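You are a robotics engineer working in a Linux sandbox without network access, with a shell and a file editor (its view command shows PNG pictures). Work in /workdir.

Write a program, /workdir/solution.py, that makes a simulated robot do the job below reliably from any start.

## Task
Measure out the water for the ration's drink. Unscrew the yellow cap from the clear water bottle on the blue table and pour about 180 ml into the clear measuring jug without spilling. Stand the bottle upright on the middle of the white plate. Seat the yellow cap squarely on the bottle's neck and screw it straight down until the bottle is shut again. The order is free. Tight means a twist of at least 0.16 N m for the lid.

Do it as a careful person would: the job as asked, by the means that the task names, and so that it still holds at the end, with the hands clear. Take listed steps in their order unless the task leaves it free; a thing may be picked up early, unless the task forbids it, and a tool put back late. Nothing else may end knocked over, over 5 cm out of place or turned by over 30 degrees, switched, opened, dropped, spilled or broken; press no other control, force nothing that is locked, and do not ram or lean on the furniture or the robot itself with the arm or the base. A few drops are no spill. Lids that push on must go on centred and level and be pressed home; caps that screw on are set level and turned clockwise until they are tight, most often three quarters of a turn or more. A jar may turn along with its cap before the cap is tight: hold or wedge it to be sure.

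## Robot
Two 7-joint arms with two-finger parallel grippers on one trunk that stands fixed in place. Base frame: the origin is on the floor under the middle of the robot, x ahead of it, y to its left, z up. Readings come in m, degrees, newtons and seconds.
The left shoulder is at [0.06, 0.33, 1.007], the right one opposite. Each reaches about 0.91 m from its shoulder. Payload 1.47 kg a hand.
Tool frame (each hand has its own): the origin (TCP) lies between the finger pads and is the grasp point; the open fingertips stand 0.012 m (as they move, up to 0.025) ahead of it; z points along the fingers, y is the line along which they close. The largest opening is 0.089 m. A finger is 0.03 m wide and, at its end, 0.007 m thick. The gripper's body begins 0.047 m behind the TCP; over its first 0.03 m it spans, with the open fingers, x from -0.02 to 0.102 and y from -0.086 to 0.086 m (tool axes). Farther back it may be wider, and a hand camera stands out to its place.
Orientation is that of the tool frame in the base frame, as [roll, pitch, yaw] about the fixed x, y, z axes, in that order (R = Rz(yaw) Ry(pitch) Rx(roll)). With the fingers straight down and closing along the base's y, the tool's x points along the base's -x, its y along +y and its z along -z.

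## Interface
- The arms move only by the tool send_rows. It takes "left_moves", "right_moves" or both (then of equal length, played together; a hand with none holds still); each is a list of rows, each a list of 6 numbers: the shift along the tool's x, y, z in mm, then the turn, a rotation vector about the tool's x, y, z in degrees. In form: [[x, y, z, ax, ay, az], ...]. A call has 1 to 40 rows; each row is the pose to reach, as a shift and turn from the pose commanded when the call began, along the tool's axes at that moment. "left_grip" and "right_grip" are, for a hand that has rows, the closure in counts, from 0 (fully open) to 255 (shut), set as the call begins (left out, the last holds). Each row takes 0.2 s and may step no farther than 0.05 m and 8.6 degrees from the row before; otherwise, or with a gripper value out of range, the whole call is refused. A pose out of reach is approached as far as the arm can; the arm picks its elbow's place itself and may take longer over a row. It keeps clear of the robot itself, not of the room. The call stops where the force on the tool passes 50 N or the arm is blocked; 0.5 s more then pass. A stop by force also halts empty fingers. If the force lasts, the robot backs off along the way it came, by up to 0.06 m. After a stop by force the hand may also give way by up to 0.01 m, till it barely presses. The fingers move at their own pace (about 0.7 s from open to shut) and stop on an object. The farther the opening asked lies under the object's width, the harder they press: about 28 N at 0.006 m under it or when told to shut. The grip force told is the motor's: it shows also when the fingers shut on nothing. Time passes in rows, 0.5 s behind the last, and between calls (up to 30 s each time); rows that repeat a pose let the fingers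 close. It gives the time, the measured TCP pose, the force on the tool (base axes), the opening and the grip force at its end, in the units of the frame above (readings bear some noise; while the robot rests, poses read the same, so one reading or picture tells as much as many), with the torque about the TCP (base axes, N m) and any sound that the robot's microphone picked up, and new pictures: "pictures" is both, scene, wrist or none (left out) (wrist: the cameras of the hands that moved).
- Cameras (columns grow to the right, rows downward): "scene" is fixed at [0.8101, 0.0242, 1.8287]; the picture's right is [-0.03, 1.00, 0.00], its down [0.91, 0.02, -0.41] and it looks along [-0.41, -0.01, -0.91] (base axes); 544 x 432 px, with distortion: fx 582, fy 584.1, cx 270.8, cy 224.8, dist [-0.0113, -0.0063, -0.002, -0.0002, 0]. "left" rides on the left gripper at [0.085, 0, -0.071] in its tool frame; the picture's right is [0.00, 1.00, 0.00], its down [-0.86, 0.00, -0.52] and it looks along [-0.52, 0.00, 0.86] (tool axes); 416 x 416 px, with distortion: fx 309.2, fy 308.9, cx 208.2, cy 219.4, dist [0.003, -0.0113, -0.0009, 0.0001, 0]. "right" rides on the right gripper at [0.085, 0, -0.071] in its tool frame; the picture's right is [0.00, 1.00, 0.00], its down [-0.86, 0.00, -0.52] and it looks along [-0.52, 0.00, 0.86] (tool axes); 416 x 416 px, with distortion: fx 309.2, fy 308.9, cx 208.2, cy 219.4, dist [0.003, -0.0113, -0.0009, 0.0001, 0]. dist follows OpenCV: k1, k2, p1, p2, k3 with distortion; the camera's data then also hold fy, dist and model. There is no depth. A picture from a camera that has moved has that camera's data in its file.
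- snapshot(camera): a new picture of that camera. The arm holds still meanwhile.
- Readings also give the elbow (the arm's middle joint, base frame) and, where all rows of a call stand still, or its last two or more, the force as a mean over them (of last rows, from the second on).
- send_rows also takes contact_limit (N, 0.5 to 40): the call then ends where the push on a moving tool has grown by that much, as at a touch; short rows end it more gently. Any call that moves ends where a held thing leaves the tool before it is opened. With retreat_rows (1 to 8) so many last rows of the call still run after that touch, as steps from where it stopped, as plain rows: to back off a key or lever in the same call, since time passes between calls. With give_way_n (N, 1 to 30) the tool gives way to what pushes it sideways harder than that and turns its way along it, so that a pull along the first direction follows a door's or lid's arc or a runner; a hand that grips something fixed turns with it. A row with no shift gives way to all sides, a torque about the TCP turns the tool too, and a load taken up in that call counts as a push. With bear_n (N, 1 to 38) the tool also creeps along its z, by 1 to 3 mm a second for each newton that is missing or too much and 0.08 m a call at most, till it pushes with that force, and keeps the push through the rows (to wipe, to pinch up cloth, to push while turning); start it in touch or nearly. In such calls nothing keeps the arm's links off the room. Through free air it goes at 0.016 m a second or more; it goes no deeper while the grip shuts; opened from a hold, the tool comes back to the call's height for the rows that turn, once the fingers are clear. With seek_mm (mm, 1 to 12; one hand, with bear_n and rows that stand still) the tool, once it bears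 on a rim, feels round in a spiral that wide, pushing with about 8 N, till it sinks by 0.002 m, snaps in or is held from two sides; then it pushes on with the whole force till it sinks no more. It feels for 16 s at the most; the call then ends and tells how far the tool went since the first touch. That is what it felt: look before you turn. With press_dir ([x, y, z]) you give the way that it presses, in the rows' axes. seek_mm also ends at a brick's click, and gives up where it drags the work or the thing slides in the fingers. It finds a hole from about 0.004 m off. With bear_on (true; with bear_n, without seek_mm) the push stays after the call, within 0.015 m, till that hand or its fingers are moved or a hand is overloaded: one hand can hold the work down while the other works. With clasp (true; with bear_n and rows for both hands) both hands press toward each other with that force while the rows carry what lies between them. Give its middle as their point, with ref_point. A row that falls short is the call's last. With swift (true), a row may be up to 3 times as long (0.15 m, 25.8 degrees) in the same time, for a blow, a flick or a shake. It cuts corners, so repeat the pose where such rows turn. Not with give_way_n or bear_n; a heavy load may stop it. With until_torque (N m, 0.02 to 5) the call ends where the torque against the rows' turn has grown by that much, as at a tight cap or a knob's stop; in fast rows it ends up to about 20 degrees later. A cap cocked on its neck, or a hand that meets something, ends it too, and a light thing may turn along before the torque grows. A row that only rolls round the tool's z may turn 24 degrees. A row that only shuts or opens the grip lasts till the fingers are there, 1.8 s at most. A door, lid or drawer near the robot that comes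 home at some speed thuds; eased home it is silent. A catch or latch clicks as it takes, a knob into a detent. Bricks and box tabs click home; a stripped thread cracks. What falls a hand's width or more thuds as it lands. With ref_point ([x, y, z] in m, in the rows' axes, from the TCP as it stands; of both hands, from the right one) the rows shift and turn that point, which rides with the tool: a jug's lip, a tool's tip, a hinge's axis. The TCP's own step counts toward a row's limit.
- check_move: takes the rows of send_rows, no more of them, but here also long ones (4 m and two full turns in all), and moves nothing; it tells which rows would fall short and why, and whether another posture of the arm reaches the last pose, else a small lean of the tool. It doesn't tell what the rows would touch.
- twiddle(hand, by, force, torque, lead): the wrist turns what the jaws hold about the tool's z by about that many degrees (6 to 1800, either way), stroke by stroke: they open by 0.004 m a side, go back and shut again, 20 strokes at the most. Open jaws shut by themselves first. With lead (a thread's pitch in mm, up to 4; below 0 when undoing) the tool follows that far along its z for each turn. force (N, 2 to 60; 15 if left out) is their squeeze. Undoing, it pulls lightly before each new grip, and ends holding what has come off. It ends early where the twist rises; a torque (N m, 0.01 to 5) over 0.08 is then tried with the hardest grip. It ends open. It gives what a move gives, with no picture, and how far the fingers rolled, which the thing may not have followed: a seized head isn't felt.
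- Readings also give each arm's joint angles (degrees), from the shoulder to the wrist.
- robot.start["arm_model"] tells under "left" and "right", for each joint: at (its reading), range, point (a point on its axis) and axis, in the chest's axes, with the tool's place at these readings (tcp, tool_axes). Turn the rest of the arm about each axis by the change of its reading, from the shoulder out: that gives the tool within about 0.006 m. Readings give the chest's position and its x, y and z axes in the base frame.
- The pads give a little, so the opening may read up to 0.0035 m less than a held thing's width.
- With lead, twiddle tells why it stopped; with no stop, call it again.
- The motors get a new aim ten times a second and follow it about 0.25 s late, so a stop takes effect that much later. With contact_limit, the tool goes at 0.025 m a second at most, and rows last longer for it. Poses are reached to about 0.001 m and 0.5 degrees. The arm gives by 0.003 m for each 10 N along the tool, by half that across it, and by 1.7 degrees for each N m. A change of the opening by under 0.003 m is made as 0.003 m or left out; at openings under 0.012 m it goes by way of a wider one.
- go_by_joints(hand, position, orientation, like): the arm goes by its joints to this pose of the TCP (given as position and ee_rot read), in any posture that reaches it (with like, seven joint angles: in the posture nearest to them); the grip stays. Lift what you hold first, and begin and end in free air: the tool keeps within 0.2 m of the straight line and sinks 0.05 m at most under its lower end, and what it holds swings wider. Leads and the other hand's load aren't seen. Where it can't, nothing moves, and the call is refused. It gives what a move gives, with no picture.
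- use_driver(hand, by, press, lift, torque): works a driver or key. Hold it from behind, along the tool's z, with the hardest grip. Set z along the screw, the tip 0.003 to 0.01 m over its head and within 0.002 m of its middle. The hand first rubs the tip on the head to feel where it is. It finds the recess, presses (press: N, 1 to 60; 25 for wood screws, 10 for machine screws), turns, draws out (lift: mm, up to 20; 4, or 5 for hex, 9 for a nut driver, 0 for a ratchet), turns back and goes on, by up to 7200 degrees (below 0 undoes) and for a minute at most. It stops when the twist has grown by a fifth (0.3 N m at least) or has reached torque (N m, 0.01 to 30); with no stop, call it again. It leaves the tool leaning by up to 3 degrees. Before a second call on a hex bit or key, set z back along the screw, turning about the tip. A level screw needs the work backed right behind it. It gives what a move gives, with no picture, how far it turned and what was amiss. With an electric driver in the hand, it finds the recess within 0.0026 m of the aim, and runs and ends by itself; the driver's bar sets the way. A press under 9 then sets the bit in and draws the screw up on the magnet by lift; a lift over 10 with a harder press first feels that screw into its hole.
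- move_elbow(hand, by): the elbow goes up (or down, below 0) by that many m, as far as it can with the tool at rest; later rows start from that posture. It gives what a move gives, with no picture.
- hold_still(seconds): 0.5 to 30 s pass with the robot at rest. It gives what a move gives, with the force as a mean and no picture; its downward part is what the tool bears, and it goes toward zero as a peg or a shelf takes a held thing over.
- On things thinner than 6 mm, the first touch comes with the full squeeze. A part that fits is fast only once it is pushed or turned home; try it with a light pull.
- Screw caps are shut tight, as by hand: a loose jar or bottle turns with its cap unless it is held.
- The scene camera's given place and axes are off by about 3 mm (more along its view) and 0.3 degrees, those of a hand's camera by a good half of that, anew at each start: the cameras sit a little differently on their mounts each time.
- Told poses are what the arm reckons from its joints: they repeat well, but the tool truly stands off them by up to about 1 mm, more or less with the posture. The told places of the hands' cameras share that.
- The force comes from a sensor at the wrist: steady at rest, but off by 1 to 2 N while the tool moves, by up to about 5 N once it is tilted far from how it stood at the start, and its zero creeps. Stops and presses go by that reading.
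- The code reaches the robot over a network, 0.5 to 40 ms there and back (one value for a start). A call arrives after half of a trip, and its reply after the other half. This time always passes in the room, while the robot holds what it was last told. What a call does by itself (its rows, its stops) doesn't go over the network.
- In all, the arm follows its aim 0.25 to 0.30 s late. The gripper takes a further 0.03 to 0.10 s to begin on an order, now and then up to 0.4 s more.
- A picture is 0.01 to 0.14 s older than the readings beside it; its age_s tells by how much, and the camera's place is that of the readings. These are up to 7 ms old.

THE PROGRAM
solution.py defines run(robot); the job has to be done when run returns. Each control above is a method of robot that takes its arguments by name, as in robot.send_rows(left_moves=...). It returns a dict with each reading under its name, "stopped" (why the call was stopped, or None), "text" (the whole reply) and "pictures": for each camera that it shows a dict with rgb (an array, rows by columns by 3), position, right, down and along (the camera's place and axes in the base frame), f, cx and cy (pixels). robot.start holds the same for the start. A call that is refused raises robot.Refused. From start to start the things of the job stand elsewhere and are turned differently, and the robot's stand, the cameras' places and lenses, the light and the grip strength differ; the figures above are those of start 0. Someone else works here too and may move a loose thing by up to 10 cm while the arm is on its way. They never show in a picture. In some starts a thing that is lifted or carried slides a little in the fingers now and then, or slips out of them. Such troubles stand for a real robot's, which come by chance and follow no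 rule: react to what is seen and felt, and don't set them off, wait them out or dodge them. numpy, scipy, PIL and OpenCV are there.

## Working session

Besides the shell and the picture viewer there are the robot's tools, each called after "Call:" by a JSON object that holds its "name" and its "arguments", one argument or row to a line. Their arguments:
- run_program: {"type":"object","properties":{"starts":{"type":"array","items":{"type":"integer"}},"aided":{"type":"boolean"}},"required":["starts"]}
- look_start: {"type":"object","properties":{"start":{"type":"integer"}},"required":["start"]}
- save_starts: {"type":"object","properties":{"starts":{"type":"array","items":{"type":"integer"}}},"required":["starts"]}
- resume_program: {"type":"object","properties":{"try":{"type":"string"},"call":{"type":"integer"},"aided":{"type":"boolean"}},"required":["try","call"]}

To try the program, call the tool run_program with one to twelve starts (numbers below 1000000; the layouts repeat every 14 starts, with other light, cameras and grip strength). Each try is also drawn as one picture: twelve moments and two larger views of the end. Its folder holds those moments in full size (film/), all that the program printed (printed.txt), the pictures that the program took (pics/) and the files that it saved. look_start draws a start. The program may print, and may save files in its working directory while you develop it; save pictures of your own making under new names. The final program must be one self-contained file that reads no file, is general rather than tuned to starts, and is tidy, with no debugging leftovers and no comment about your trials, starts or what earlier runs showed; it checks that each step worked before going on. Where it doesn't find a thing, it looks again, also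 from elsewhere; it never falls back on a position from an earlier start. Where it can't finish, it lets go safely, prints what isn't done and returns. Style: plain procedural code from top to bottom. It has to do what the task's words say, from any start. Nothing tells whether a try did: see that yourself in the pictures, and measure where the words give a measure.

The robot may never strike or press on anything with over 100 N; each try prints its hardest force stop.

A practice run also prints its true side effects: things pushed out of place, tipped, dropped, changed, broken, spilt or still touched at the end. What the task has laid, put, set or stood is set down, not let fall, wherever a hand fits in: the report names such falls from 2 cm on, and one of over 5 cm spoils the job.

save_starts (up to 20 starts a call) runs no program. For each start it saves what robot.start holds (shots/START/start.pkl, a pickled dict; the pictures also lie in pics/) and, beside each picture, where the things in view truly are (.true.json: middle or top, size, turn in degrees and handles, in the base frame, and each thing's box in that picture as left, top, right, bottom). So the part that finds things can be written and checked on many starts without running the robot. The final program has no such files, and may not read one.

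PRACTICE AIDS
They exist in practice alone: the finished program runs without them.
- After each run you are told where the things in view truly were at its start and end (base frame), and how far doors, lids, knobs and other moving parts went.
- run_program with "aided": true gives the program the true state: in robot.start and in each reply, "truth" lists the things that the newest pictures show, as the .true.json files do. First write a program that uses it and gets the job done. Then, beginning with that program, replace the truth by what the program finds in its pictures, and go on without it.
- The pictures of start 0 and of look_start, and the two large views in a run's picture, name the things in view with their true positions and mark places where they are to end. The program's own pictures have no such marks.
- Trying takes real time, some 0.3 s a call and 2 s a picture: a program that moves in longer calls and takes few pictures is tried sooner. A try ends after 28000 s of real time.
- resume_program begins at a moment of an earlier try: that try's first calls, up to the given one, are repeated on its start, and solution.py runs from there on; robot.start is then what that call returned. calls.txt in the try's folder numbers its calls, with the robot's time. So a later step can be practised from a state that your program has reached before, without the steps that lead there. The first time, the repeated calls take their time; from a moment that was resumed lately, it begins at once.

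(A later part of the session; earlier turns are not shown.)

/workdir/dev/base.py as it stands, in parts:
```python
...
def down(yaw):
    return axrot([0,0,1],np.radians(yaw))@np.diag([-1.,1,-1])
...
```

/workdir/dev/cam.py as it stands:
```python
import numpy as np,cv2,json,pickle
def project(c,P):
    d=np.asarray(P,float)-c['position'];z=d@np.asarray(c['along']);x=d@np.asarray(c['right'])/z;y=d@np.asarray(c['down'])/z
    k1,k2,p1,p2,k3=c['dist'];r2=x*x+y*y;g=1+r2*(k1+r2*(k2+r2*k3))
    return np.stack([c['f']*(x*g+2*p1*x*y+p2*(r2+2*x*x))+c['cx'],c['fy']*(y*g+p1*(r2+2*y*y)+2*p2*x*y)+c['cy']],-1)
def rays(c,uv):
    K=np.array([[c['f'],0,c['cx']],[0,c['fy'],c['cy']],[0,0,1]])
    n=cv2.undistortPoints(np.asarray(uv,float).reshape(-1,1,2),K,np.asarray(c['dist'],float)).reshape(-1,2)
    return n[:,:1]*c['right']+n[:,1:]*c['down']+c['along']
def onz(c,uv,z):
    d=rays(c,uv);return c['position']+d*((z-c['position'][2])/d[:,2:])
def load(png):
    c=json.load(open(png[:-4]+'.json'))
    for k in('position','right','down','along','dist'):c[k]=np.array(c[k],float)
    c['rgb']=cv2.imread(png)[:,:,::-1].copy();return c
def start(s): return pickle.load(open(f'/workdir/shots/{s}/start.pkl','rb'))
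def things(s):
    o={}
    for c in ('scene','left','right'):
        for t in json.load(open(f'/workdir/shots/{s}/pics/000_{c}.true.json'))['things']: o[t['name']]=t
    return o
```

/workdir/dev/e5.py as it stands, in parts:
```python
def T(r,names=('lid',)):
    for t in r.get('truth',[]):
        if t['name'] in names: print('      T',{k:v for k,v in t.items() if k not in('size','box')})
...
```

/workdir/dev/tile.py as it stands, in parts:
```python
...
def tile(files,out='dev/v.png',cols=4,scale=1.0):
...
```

View /workdir/dev/v.png

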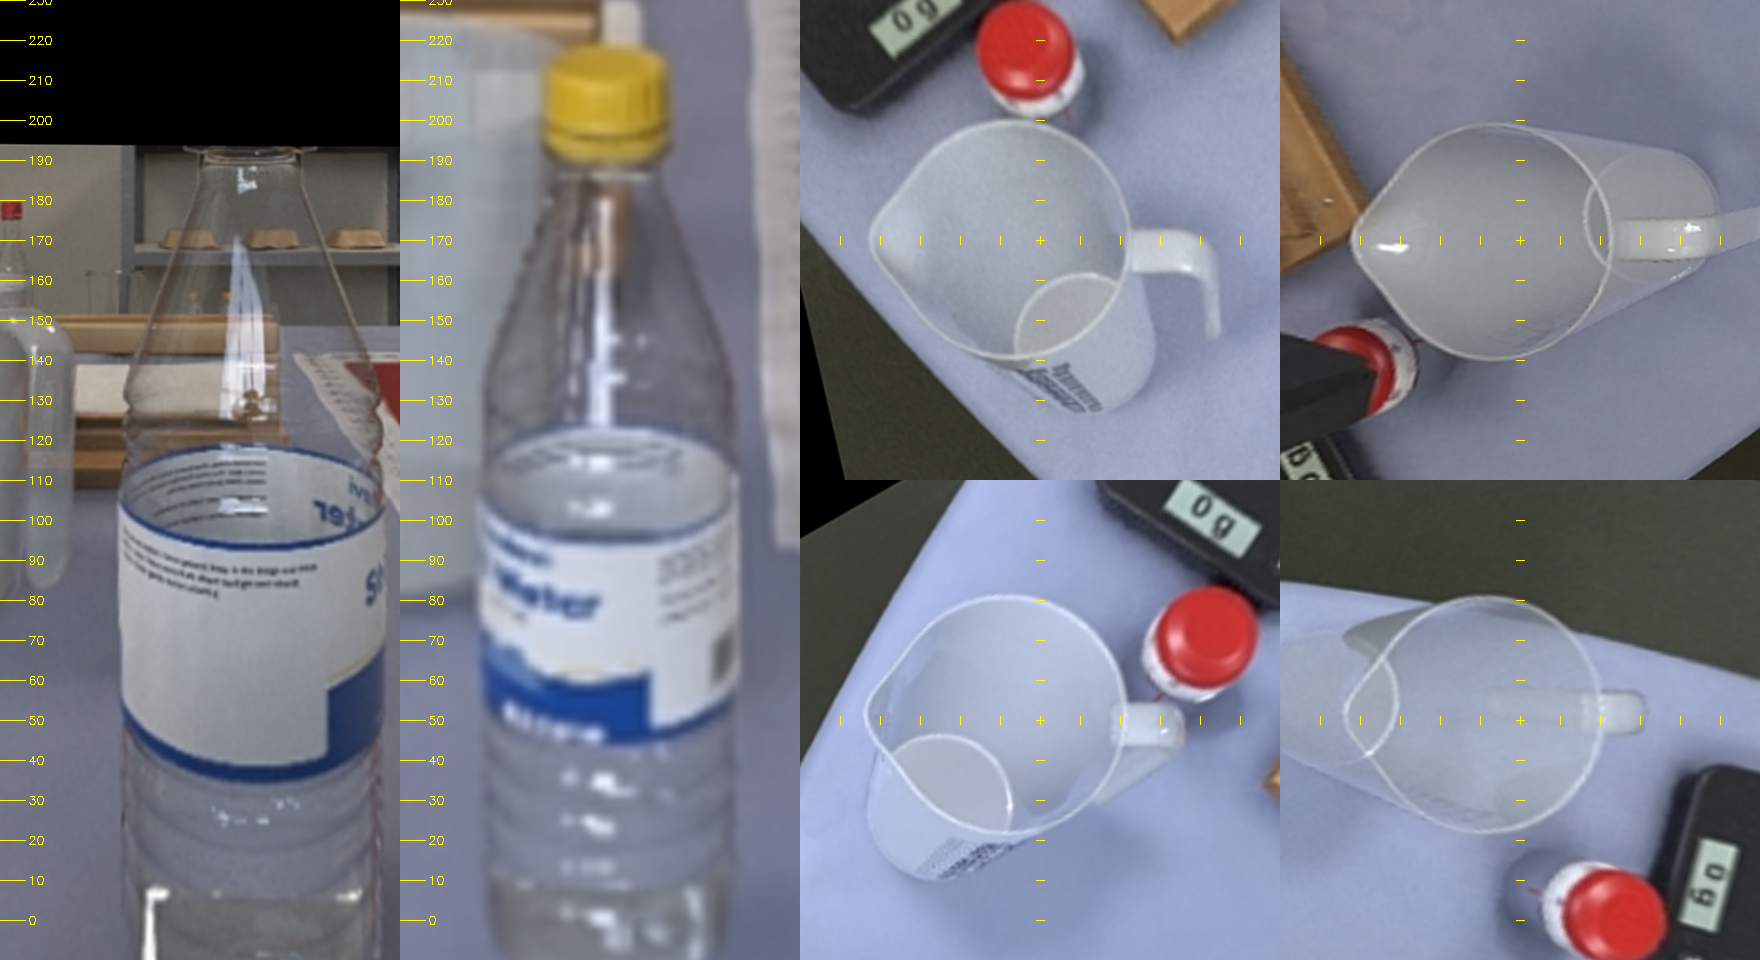

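```bash
cd /workdir; mkdir -p src; cat > src/a_head.py <<'E'
"""Measure 180 ml of water from a capped bottle into a jug, cap the bottle and stand it on the plate.

One hand holds the bottle from the side; the other works the cap from above and lends its camera.
Lengths are in m, angles in degrees, forces in N and volumes in ml.
"""
import warnings

import cv2
import numpy as np
from scipy.spatial.transform import Rotation

# The job
WANTED_ML = 180.0
TIGHT_TORQUE = 0.16

# The things; heights count from each thing's foot
BOTTLE_RADIUS, MOUTH_HEIGHT, GRASP_HEIGHT = 0.032, 0.213, 0.088
CAP_RADIUS, CAP_LENGTH, CAP_TOP, THREAD_PITCH_MM = 0.016, 0.0132, 0.2165, 3.0
JUG_RADIUS, JUG_FOOT_RADIUS, JUG_HEIGHT, JUG_HANDLE_REACH = 0.0585, 0.044, 0.144, 0.1
PLATE_RADIUS, PLATE_HEIGHT, PLATE_FLOOR = 0.099, 0.019, 0.009
CLUTTER_HEIGHT = 0.11

# The robot
CAMERA_PLACE = np.array([0.085, 0.0, -0.071])
TIP_AHEAD = 0.0225
POLE = (-0.1, 0.0, 0.04, 1.65)
HAND_BALLS = np.array([[0, 0, -0.247, 0.05], [0, 0, -0.19, 0.048], [0, 0, -0.13, 0.048], [0, 0, -0.085, 0.042],
                       [0, 0.058, -0.055, 0.03], [0, -0.058, -0.055, 0.03], [0.08, 0, -0.072, 0.028],
                       [0, 0.045, -0.005, 0.02], [0, -0.045, -0.005, 0.02]])
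BOTTLE_BALLS = np.array([[-0.06, 0, 0, 0.036], [-0.02, 0, 0, 0.033], [0.025, 0, 0, 0.033], [0.07, 0, 0, 0.026],
                         [0.112, 0, 0, 0.017]])
SIDE_POSTURES = [[turn, 50, swivel, 135, 120, 55, -150] for turn, swivel in
                 ((-110, 70), (-60, 50), (-30, 20), (0, 10), (20, -20), (50, -30), (80, -50))]
TOP_POSTURES = [[turn, 10, 0, 85, 0, 85, roll] for turn in (-30, 30) for roll in (-110, 0, 110)]

X, Y, Z = np.eye(3)
STILL = [0.0] * 6
job = {}


class Unfinished(Exception):
    """A step of the job could not be done."""

E
cat > src/b_arm.py <<'E'

# ---------------------------------------------------------------- geometry and the arms' model

def turned(axis, degrees):
    return Rotation.from_rotvec(np.radians(degrees) * np.asarray(axis, float)).as_matrix()


def heading(degrees):
    return np.array([np.cos(np.radians(degrees)), np.sin(np.radians(degrees)), 0.0])


def level_tool(yaw):
    """Tool axes with level fingers and the camera on top."""
    return np.column_stack([Z, np.cross(heading(yaw), Z), heading(yaw)])


def hanging_tool(yaw):
    """Tool axes with the fingers straight down."""
    return turned(Z, yaw) @ np.diag([-1.0, 1.0, -1.0])


def at_height(place, z):
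    return np.array([place[0], place[1], z])


def apart(a, b):
    return float(np.hypot(a[0] - b[0], a[1] - b[1]))


def read_arm(start, hand):
    """The arm's joint axes and tool in the base frame."""
    model, chest, origin = start["arm_model"][hand], np.array(start["chest axes"]).T, start["chest position"]
    axes = np.array(model["axis"]) @ chest.T
    return {"at": np.array(model["at"]), "range": np.array(model["range"]),
            "axes": axes / np.linalg.norm(axes, axis=1, keepdims=True),
            "points": np.array(model["point"]) @ chest.T + origin, "tcp": chest @ model["tcp"] + origin,
            "tool": Rotation.from_matrix(chest @ np.array(model["tool_axes"]).T).as_matrix()}


def chain(hand, postures):
    """For each posture: the TCP, the tool's axes, and each joint's point and axis."""
    arm, postures = job["arms"][hand], np.atleast_2d(postures)
    rotation, shift = np.tile(np.eye(3), (len(postures), 1, 1)), np.zeros((len(postures), 3))
    points, axes = [], []
    for point, axis, angles in zip(arm["points"], arm["axes"], np.radians(postures - arm["at"]).T):
        points.append(rotation @ point + shift)
        axes.append(rotation @ axis)
        rotation = rotation @ Rotation.from_rotvec(angles[:, None] * axis).as_matrix()
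        shift = points[-1] - rotation @ point
    return rotation @ arm["tcp"] + shift, rotation @ arm["tool"], np.stack(points, 1), np.stack(axes, 1)


def solve(hand, places, tools, postures, rounds=8):
    """The postures nearest to the given ones that reach the poses, and which of them do."""
    low, high = job["arms"][hand]["range"].T
    for _ in range(rounds):
        tcp, tool, points, axes = chain(hand, postures)
        twist = Rotation.from_matrix(tools @ tool.transpose(0, 2, 1)).as_rotvec()
        error = np.hstack([places - tcp, 0.3 * twist])
        jacobian = np.concatenate([np.cross(axes, tcp[:, None] - points), 0.3 * axes], 2)
        normal = jacobian.transpose(0, 2, 1) @ jacobian + 1e-4 * np.eye(6)
        step = np.degrees(jacobian @ np.linalg.solve(normal, error[..., None]))[..., 0]
        step *= 20 / np.maximum(20, np.abs(step).max(1, keepdims=True))
        postures = np.clip(postures + step, low + 2, high - 2)
    return postures, np.linalg.norm(error, axis=1) < 0.001


def balls(hand, postures):
    """Centres and radii of balls that wrap the arm (9), the hand and the bottle that it may carry."""
    tcp, tool, points, _ = chain(hand, postures)
    riding = np.vstack([HAND_BALLS, BOTTLE_BALLS]) if job["carrying"] and hand == job["holder"] else HAND_BALLS
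    upper = [points[:, 1] + share * (points[:, 3] - points[:, 1]) for share in (0.25, 0.5, 0.75, 1.0)]
    fore = [points[:, 3] + share * (points[:, 5] - points[:, 3]) for share in (0.2, 0.4, 0.6, 0.8, 1.0)]
    centres = np.concatenate([np.stack(upper + fore, 1), tcp[:, None] + riding[:, :3] @ tool.transpose(0, 2, 1)], 1)
    return centres, np.concatenate([[0.075] * 4, [0.07, 0.07, 0.065, 0.065, 0.06], riding[:, 3]])


def post_gaps(centres, radii, posts):
    """How far each ball stays from the nearest of some upright cylinders (x, y, radius, top)."""
    posts = np.reshape(posts, (-1, 4))
    beside = np.linalg.norm(centres[..., None, :2] - posts[:, :2], axis=-1) - posts[:, 2]
    above = centres[..., None, 2] - posts[:, 3]
    gaps = np.hypot(np.maximum(beside, 0), np.maximum(above, 0)) + np.minimum(np.maximum(beside, above), 0)
    return gaps.min(-1, initial=1.0) - radii


def ball_gaps(centres, radii, other_centres, other_radii):
    return (np.linalg.norm(centres[:, :, None] - other_centres[:, None], axis=-1) - other_radii).min(-1) - radii


def gaps(hand, postures, ignore=()):
    """For each posture and ball, the distance to the robot itself, the table and the known things."""
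    centres, radii = balls(hand, postures)
    other = "left" if hand == "right" else "right"
    own_column, other_column = ((*job["arms"][name]["points"][1][:2], 0.07, job["arms"][name]["points"][1][2] + 0.06)
                                for name in (hand, other))
    posts = [POLE, other_column] + [post for name, posts in job["posts"].items() if name not in ignore for post in posts]
    result = post_gaps(centres, radii, posts)
    result[:, :18] = np.minimum(result[:, :18], centres[:, :18, 2] - radii[:18] - job["table"])
    result[:, 7:] = np.minimum(result[:, 7:], post_gaps(centres[:, 7:], radii[7:], own_column))
    result[:, 9:] = np.minimum(result[:, 9:], ball_gaps(centres[:, 9:], radii[9:], centres[:, :5], radii[:5]))
    if "other arm" not in ignore:
        result = np.minimum(result, ball_gaps(centres, radii, *balls(other, joints(other))))
    return result


def strain(hand, postures, ignore=()):
    """How awkward each posture is: near joint limits, stretched, or close to things. Infinite where it touches."""
    low, high = job["arms"][hand]["range"].T
    cost = (np.maximum(0, 22 - np.minimum(postures - low, high - postures)) ** 2).sum(1) / 100
    cost += np.maximum(0, 60 - postures[:, 3]) ** 2 / 200
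    room = gaps(hand, postures, ignore)
    cost += (np.maximum(0, 0.045 - room) ** 2).sum(1) / 0.015 ** 2
    centres, radii = balls(hand, postures)
    low_balls = centres[..., 2].min(0) - radii < job["table"] + CLUTTER_HEIGHT
    cost += np.clip(0.01 - post_gaps(centres[:, low_balls], radii[low_balls], job["clutter"]), 0, 0.03).sum(1) / 0.02
    return np.where(room.min(1) > 0.003, cost, np.inf)


def ranked_routes(hand, routes, seeds, ignore=()):
    """Rank routes (equally long lists of poses) by the strain of following them: (cost, index, first posture)."""
    index = np.repeat(np.arange(len(routes)), len(seeds))
    postures, first, worst = np.tile(np.array(seeds, float), (len(routes), 1)), None, np.zeros(len(index))
    for stage in range(len(routes[0])):
        places, tools = (np.array([route[stage][part] for route in routes])[index] for part in (0, 1))
        before = postures
        postures, reached = solve(hand, places, tools, postures, 12 if stage else 30)
        if stage:
            reached &= np.abs(postures - before).max(1) < 50
        else:
            first = postures
            if seeds is SIDE_POSTURES:
                reached &= (postures[:, 1] > 12) & (postures[:, 4] > 10) & (postures[:, 5] > 5) & (postures[:, 6] < -95)
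            else:
                reached &= (np.abs(postures[:, 4]) < 60) & (postures[:, 5] > 20) & (np.abs(postures[:, 2]) < 60)
        worst = np.maximum(worst, np.where(reached, strain(hand, postures, ignore), np.inf))
        keep = np.isfinite(worst)
        if not keep.any():
            return []
        index, postures, first, worst = index[keep], postures[keep], first[keep], worst[keep]
    return [(worst[k], index[k], first[k]) for k in np.argsort(worst)]


def swing_path(hand, goal, ignore=()):
    """Postures that lead to the goal through free air above the clutter, or None."""
    start, random = joints(hand), np.random.default_rng(0)
    least = min(0.015, gaps(hand, np.array([start, goal]), ignore).min() - 0.001)
    low, high = job["arms"][hand]["range"].T
    for attempt in range(150):
        via = np.clip((start + goal) / 2 + min(attempt, 35) * random.normal(size=7), low + 10, high - 10)
        legs = [np.linspace(a, b, 3 * int(np.abs(b - a).max() // 24) + 4)[1:] for a, b in ((start, via), (via, goal))]
        path = np.vstack(legs)
        centres, radii = balls(hand, path)
        if gaps(hand, path, ignore).min() > least and (centres[..., 2] - radii).min() > job["table"] + CLUTTER_HEIGHT:
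            return path[2::3]
    return None


def glide_path(hand, corners, goal, ignore=()):
    """Postures that take the tool along straight lines through the corner poses and end at the goal, or None."""
    poses = between([pose(hand)] + corners, 0.02, 3)
    path = [joints(hand)]
    for done, (place, tool) in enumerate(poses):
        seed = path[-1] + (goal - path[-1]) / (len(poses) - done)
        (posture,), (reached,) = solve(hand, place[None], tool[None], seed[None], 6)
        if not reached or np.abs(posture - path[-1]).max() > 30:
            return None
        path.append(posture)
    room = gaps(hand, np.array(path), ignore).min(1)
    if np.abs(path[-1] - goal).max() > 10 or room.min() < min(0.008, room[0] - 0.002, room[-1] - 0.002):
        return None
    return np.array(path[:0:-2][::-1])


def between(poses, step, turn):
    """The poses after the first, filled in so that none is more than a step and a turn from the last."""
    result = []
    for (place, tool), (next_place, next_tool) in zip(poses, poses[1:]):
        twist = Rotation.from_matrix(tool.T @ next_tool).as_rotvec(degrees=True)
        count = int(np.ceil(max(np.linalg.norm(next_place - place) / step, np.linalg.norm(twist) / turn, 1)))
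        result += [(place + (next_place - place) * k / count, tool @ turned(twist, k / count))
                   for k in range(1, count + 1)]
    return result


# ---------------------------------------------------------------- moving

def call(control, **arguments):
    job["reading"] = getattr(job["robot"], control)(**arguments)
    return job["reading"]


def joints(hand):
    return np.array(job["reading"][hand + "_joint angles"])


def pose(hand):
    reading = job["reading"]
    tool = Rotation.from_euler("xyz", reading[hand + "_ee_rot"], degrees=True).as_matrix()
    return np.array(reading[hand + "_position"]), tool


def send(hand, poses, **options):
    """Send poses in the base frame as rows."""
    place, tool = pose(hand)
    rows = [[*(1000 * tool.T @ (p - place)), *Rotation.from_matrix(tool.T @ t).as_rotvec(degrees=True)] for p, t in poses]
    return call("send_rows", **{hand + "_moves": np.array(rows).tolist()}, **options)


def move(hand, place, tool, step=0.02, turn=5, **options):
    """Go straight to a pose. Without a contact limit, a stop means that something is in the way."""
    poses = between([pose(hand), (place, tool)], step, turn)
    for first in range(0, len(poses), 40):
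        reading = send(hand, poses[first:first + 40], **options)
        if reading["stopped"]:
            if "contact_limit" not in options:
                raise Unfinished(f"the {hand} hand was stopped: {reading['stopped']}")
            break
    return reading


def follow(hand, path):
    """Go through the postures of a checked path."""
    for posture, place, tool in zip(path, *chain(hand, path)[:2]):
        with warnings.catch_warnings():
            warnings.simplefilter("ignore")
            angles = Rotation.from_matrix(tool).as_euler("xyz", degrees=True)
        reading = call("go_by_joints", hand=hand, position=place.tolist(), orientation=angles.tolist(),
                       like=posture.tolist())
        if reading["stopped"]:
            raise Unfinished(f"the {hand} arm was stopped: {reading['stopped']}")


def set_opening(hand, width):
    """Drive the fingers to a width (0 grips) and return the opening reached."""
    counts = int(np.clip(255 * (1 - width / 0.089), 0, 255))
    return call("send_rows", **{hand + "_moves": [STILL] * 3, hand + "_grip": counts})[hand + "_opening"]

E
grep -n "0.0473\|0.0888" runs/007_start0/printed.txt | head -2 | cut -c1-100
cat > dev/plan_test.py <<'E'
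import sys,time;sys.path.insert(0,'dev')
import cam
exec(open('src/a_head.py').read()+open('src/b_arm.py').read())
np.set_printoptions(precision=3,suppress=True,linewidth=200)
def setq(h,q):
    p,R,_,_=chain(h,q);job['reading'][h+'_joint angles']=list(q);job['reading'][h+'_position']=list(p[0])
    with warnings.catch_warnings():
        warnings.simplefilter('ignore');job['reading'][h+'_ee_rot']=list(Rotation.from_matrix(R[0]).as_euler('xyz',degrees=True))
def rows(h,poses):
    q=joints(h)
    for p,R in between([pose(h)]+poses,0.02,5):
        q,ok=solve(h,p[None],R[None],q[None]);q=q[0]
        if not ok[0]:print('   ROW FAIL')
    setq(h,q)
for s in range(14):
    st=cam.start(s);T=cam.things(s);t0=time.time()
    b=np.array([*T['water bottle']['centre'][:2],0.75]);a=T['measuring jug']['yaw'];j=at_height(T['measuring jug']['centre'],0.75)-0.0135*heading(a);pl=np.array(T['side plate']['centre'])
    job.update(arms={h:read_arm(st,h) for h in('left','right')},reading=dict(st),carrying=False,holder='right',table=0.75,clutter=np.zeros((0,4)),
      posts={'jug':[(*j[:2],0.063,0.895),(*(j+0.085*heading(a))[:2],0.018,0.89),(*(j-0.055*heading(a))[:2],0.018,0.895)],'bottle':[(*b[:2],0.033,0.89),(*b[:2],0.018,0.967)]})
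    r=ranked_routes('left',[[(np.array([0.40,0.30,1.30]),hanging_tool(0))]],TOP_POSTURES,('other arm',));setq('left',r[0][2])
    yaws=np.arange(-90,150,7.5)
    routes=[[(b+0.17*Z-0.15*heading(y),level_tool(y)),(b+0.15*Z-0.07*heading(y),level_tool(y)),(b+0.145*Z,level_tool(y)),(b+0.088*Z,level_tool(y))] for y in yaws]
    r=ranked_routes('right',routes,SIDE_POSTURES,('bottle',))
    for n,(c,i,q) in enumerate(r):
        path=swing_path('right',q)
        if path is not None:break
    print(s,'grasp',n,round(c,2),yaws[i],np.round(q),len(path));setq('right',q);rows('right',routes[i][1:])
    job['carrying']=True;del job['posts']['bottle']
    if apart(b,(0.06,0.33))>0.62: stn=np.array([0.5,-0.06,0.75]) if j[1]>0.2 else np.array([0.38,-0.17,0.75])
    else: stn=b
    def carry(name,routes,z):
        r=ranked_routes('right',routes,SIDE_POSTURES)
        for n,(c,i,q) in enumerate(r):
            p,R=pose('right')
            path=glide_path('right',[(at_height(p,z),R),(at_height(routes[i][0][0],z),routes[i][0][1]),routes[i][0]],q)
            if path is not None:break
        else: print('   FAIL',name,len(r));return
        print('   ',name,n,round(c,2),yaws[i],np.round(q),len(path),end=' ');setq('right',path[-1]);rows('right',routes[i][1:]);print(np.round(joints('right')));return routes[i]
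    strt=[[(stn+0.125*Z,level_tool(y)),(stn+0.088*Z,level_tool(y))] for y in yaws]
    carry('station',strt,0.875)
    routes=[]
    for y in yaws:
        R=level_tool(y);p=j-0.14*R[:,1]
        routes.append([(p+0.26*Z,R)]+[(p+h*Z,R@turned(Z,a)) for a,h in((30,0.25),(60,0.225),(85,0.205),(108,0.21))])
    rt=carry('pour',routes,1.01)
    if rt: rows('right',rt[::-1])
    carry('station',strt,1.01)
    pl[2]=0.759
    carry('plate',[[(pl+0.12*Z,level_tool(y)),(pl+0.088*Z,level_tool(y)),(pl+0.088*Z-0.08*heading(y),level_tool(y)),(pl+0.17*Z-0.12*heading(y),level_tool(y))] for y in yaws],0.88)
    print('   time',round(time.time()-t0,1))
E
python3 dev/plan_test.py
```

```text
15:    left [0.5206, -0.0031, 0.9756] [179.8, -0.2, -35.9] F [-0.48, -0.13, 0.1] M [0.03, -0.06, 0.0
37:    left [0.5204, -0.0035, 0.9754] [179.7, -0.1, -42.1] F [-0.36, -0.18, -0.19] M [0.01, -0.04, 0
0 grasp 0 0.44 105.0 [ -44.   55.   48.   99.   46.   81. -130.] 6
    station 0 0.44 105.0 [  29.   46.  -25.  104.   97.  107. -147.] 2 [  28.   52.  -24.  101.   98.  107. -150.]
    pour 0 9.45 82.5 [  96.   23.  -51.  123.  143.   65. -141.] 12 [ 78.  25. -32. 123. 144.  68. -41.]
    station 0 0.44 105.0 [  29.   46.  -25.  104.   97.  107. -147.] 11 [  28.   52.  -24.  101.   98.  107. -150.]
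    plate 0 0.0 45.0 [  44.   41.  -47.  131.  146.   92. -147.] 12 [  48.   27.  -66.  147.  127.   99. -149.]
   time 0.7
1 grasp 0 0.44 120.0 [ -74.   66.   61.   98.   14.  106. -121.] 11
    station 0 0.44 97.5 [ -80.   51.   63.  143.   41.   62. -144.] 6 [ -75.   56.   57.  140.   38.   59. -146.]
    pour 0 9.45 142.5 [ -49.   63.   73.  101.   21.   99. -111.] 13 [-33.  48.  46.  99.  34. 106. -22.]
    station 0 0.44 97.5 [ -80.   51.   63.  143.   41.   62. -144.] 12 [ -75.   56.   57.  140.   38.   59. -146.]
    plate 0 0.0 30.0 [-132.   44.   50.  129.   49.   74. -146.] 14 [-139.   41.   46.  117.   42.   93. -138.]
   time 0.7
2 grasp 0 0.44 112.5 [ -31.   43.   28.  104.   54.   96. -139.] 4
    station 0 0.44 127.5 [  16.   46.   -7.   98.   71.  108. -148.] 4 [  16.   52.   -6.   96.   70.  107. -151.]
    pour 0 9.45 97.5 [  11.   36.   59.  111.  126.   36. -167.] 15 [  2.  66.  77. 106. 124.  19. -85.]
    station 0 0.44 127.5 [  16.   46.   -7.   98.   71.  108. -148.] 14 [  16.   52.   -6.   96.   70.  107. -151.]
    plate 0 0.0 37.5 [  25.   46.  -33.  110.  145.   79. -145.] 18 [  25.   29.  -43.  130.  132.   87. -147.]
   time 0.8
3 grasp 0 0.44 67.5 [ -60.   56.   56.  105.   63.   54. -137.] 6
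    station 0 0.44 127.5 [  -6.   55.   15.   85.   56.  104. -139.] 12 [  -5.   60.   15.   82.   55.  103. -141.]
    pour 0 10.34 127.5 [ -17.   49.   70.  112.   58.   56. -127.] 13 [ -7.  45.  54. 111.  66.  64. -27.]
    station 0 0.44 127.5 [  -6.   55.   15.   85.   56.  104. -139.] 12 [  -5.   60.   15.   82.   55.  103. -141.]
    plate 0 0.0 30.0 [  19.   50.  -34.  103.  148.   76. -141.] 19 [  20.   33.  -44.  125.  136.   85. -144.]
   time 1.0
4 grasp 0 0.44 90.0 [  10.   38.  -16.  106.   94.   99. -143.] 6
    station 0 0.44 105.0 [  -8.   60.   31.   83.   67.   75. -135.] 4 [  -7.   65.   30.   81.   66.   75. -137.]
    pour 0 9.45 127.5 [   3.   39.   50.  105.   74.   64. -131.] 14 [ 10.  42.  42. 105.  76.  66. -29.]
    station 0 0.44 105.0 [  -8.   60.   31.   83.   67.   75. -135.] 13 [  -7.   65.   30.   81.   66.   75. -137.]
    plate 0 0.0 37.5 [  26.   44.  -33.  113.  146.   80. -146.] 14 [  27.   27.  -44.  134.  132.   86. -148.]
   time 0.7
5 grasp 0 0.44 75.0 [  35.   36.  -56.  132.  104.  116. -151.] 6
    station 0 0.44 112.5 [ -43.   65.   57.  106.   36.   68. -129.] 8 [ -40.   69.   54.  103.   34.   68. -131.]
    pour 0 9.45 142.5 [ -10.   68.   65.   77.   30.   85. -107.] 10 [ -1.  62.  45.  75.  44.  92. -11.]
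    station 0 0.44 112.5 [ -43.   65.   57.  106.   36.   68. -129.] 9 [ -40.   69.   54.  103.   34.   68. -131.]
    plate 0 0.0 22.5 [  10.   53.  -21.   89.  151.   61. -147.] 18 [  10.   32.  -26.  118.  143.   70. -150.]
   time 0.7
6 grasp 0 0.44 52.5 [-134.   40.   58.  131.   36.   87. -140.] 13
    station 0 0.44 105.0 [ -75.   54.   62.  137.   34.   67. -139.] 11 [ -71.   58.   56.  135.   31.   65. -141.]
    pour 0 9.45 120.0 [ -34.   17.   35.  126.   61.  102. -140.] 8 [-25.  23.  27. 125.  59.  99. -38.]
    station 0 0.44 105.0 [ -75.   54.   62.  137.   34.   67. -139.] 7 [ -71.   58.   56.  135.   31.   65. -141.]
    plate 0 0.0 45.0 [-106.   46.   27.  105.   46.   98. -144.] 15 [-110.   52.   24.   83.   42.  115. -135.]
   time 0.7
7 grasp 0 0.44 82.5 [  26.   39.  -33.  112.  107.  102. -143.] 6
    station 0 0.44 127.5 [  20.   57.  -22.   83.   77.  123. -146.] 9 [  19.   62.  -21.   80.   77.  122. -148.]
    pour 0 10.19 112.5 [   5.   43.   46.   97.   81.   56. -132.] 13 [  9.  46.  41.  96.  82.  58. -29.]
    station 0 0.44 127.5 [  20.   57.  -22.   83.   77.  123. -146.] 12 [  19.   62.  -21.   80.   77.  122. -148.]
    plate 0 0.0 45.0 [  13.   46.  -17.  101.  135.   73. -147.] 16 [   9.   29.  -24.  122.  124.   82. -148.]
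   time 0.7
8 grasp 0 0.44 120.0 [ -33.   82.   58.   52.   22.  108. -110.] 6
    station 0 0.44 112.5 [ -35.   57.   47.  105.   47.   75. -136.] 3 [ -33.   62.   45.  102.   45.   74. -138.]
    pour 0 9.45 112.5 [  14.   31.   34.  107.   94.   64. -137.] 14 [ 14.  37.  34. 107.  93.  63. -35.]
    station 0 0.44 112.5 [ -35.   57.   47.  105.   47.   75. -136.] 13 [ -33.   62.   45.  102.   45.   74. -138.]
    plate 0 0.0 37.5 [  32.   49.  -45.  117.  147.   89. -140.] 15 [  34.   36.  -60.  135.  133.   99. -142.]
   time 0.7
9 grasp 0 0.44 105.0 [  28.   53.  -40.   92.  101.  123. -139.] 6
    station 0 0.44 67.5 [  64.   39.  -40.  128.  147.   87. -149.] 8 [  62.   45.  -38.  126.  150.   91. -151.]
    pour 0 9.45 90.0 [  95.   26.  -49.  120.  138.   70. -138.] 12 [ 78.  28. -31. 119. 139.  71. -38.]
    station 0 0.44 67.5 [  64.   39.  -40.  128.  147.   87. -149.] 11 [  62.   45.  -38.  126.  150.   91. -151.]
    plate 0 0.0 52.5 [  40.   43.  -46.  127.  138.   97. -145.] 9 [  40.   34.  -63.  139.  121.  107. -146.]
   time 0.7
10 grasp 0 0.44 90.0 [  14.   35.  -14.  111.   97.   95. -145.] 6
    station 0 0.44 120.0 [ -10.   79.   53.   64.   35.   78. -117.] 7 [  -8.   84.   52.   60.   33.   79. -119.]
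    pour 0 9.45 120.0 [  15.   55.   55.   85.   68.   47. -125.] 14 [ 20.  56.  46.  84.  75.  52. -24.]
    station 0 0.44 120.0 [ -10.   79.   53.   64.   35.   78. -117.] 13 [  -8.   84.   52.   60.   33.   79. -119.]
    plate 0 0.0 37.5 [   7.   46.  -21.  101.  135.   76. -146.] 16 [   3.   31.  -28.  121.  123.   84. -146.]
   time 0.7
11 grasp 0 0.44 97.5 [ -50.   48.   49.  112.   54.   75. -136.] 6
    station 0 0.44 105.0 [  16.   43.   -9.  104.   89.   98. -148.] 3 [  16.   49.   -9.  102.   89.   98. -150.]
    pour 0 10.34 112.5 [  69.   17.  -19.  123.  115.   76. -140.] 14 [ 62.  23. -13. 122. 116.  78. -38.]
    station 0 0.44 105.0 [  16.   43.   -9.  104.   89.   98. -148.] 13 [  16.   49.   -9.  102.   89.   98. -150.]
    plate 0 0.0 45.0 [  39.   43.  -46.  126.  143.   94. -144.] 12 [  41.   32.  -64.  141.  126.  102. -146.]
   time 0.7
12 grasp 0 0.44 112.5 [ -35.   74.   56.   71.   30.   87. -115.] 6
    station 0 0.44 120.0 [  13.   61.   -5.   72.   79.  107. -135.] 3 [  13.   66.   -5.   69.   79.  106. -137.]
    pour 0 9.47 105.0 [  41.   17.    0.  120.  110.   73. -141.] 12 [ 37.  24.   5. 120. 111.  73. -39.]
    station 0 0.44 120.0 [  13.   61.   -5.   72.   79.  107. -135.] 11 [  13.   66.   -5.   69.   79.  106. -137.]
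    plate 0 0.0 37.5 [  27.   42.  -34.  116.  145.   81. -147.] 16 [  27.   25.  -45.  136.  131.   87. -149.]
   time 1.0
13 grasp 0 0.44 105.0 [ -23.   47.    5.   89.   61.  112. -140.] 5
    station 0 0.44 105.0 [ -75.   54.   62.  137.   34.   67. -139.] 6 [ -71.   58.   56.  135.   31.   65. -141.]
    pour 0 9.49 112.5 [ -20.   32.   41.  109.   70.   81. -132.] 11 [-13.  36.  32. 108.  71.  82. -29.]
    station 0 0.44 105.0 [ -75.   54.   62.  137.   34.   67. -139.] 10 [ -71.   58.   56.  135.   31.   65. -141.]
    plate 0 0.0 45.0 [  37.   44.  -47.  127.  141.   96. -144.] 13 [  38.   33.  -64.  141.  124.  105. -146.]
   time 1.0
```

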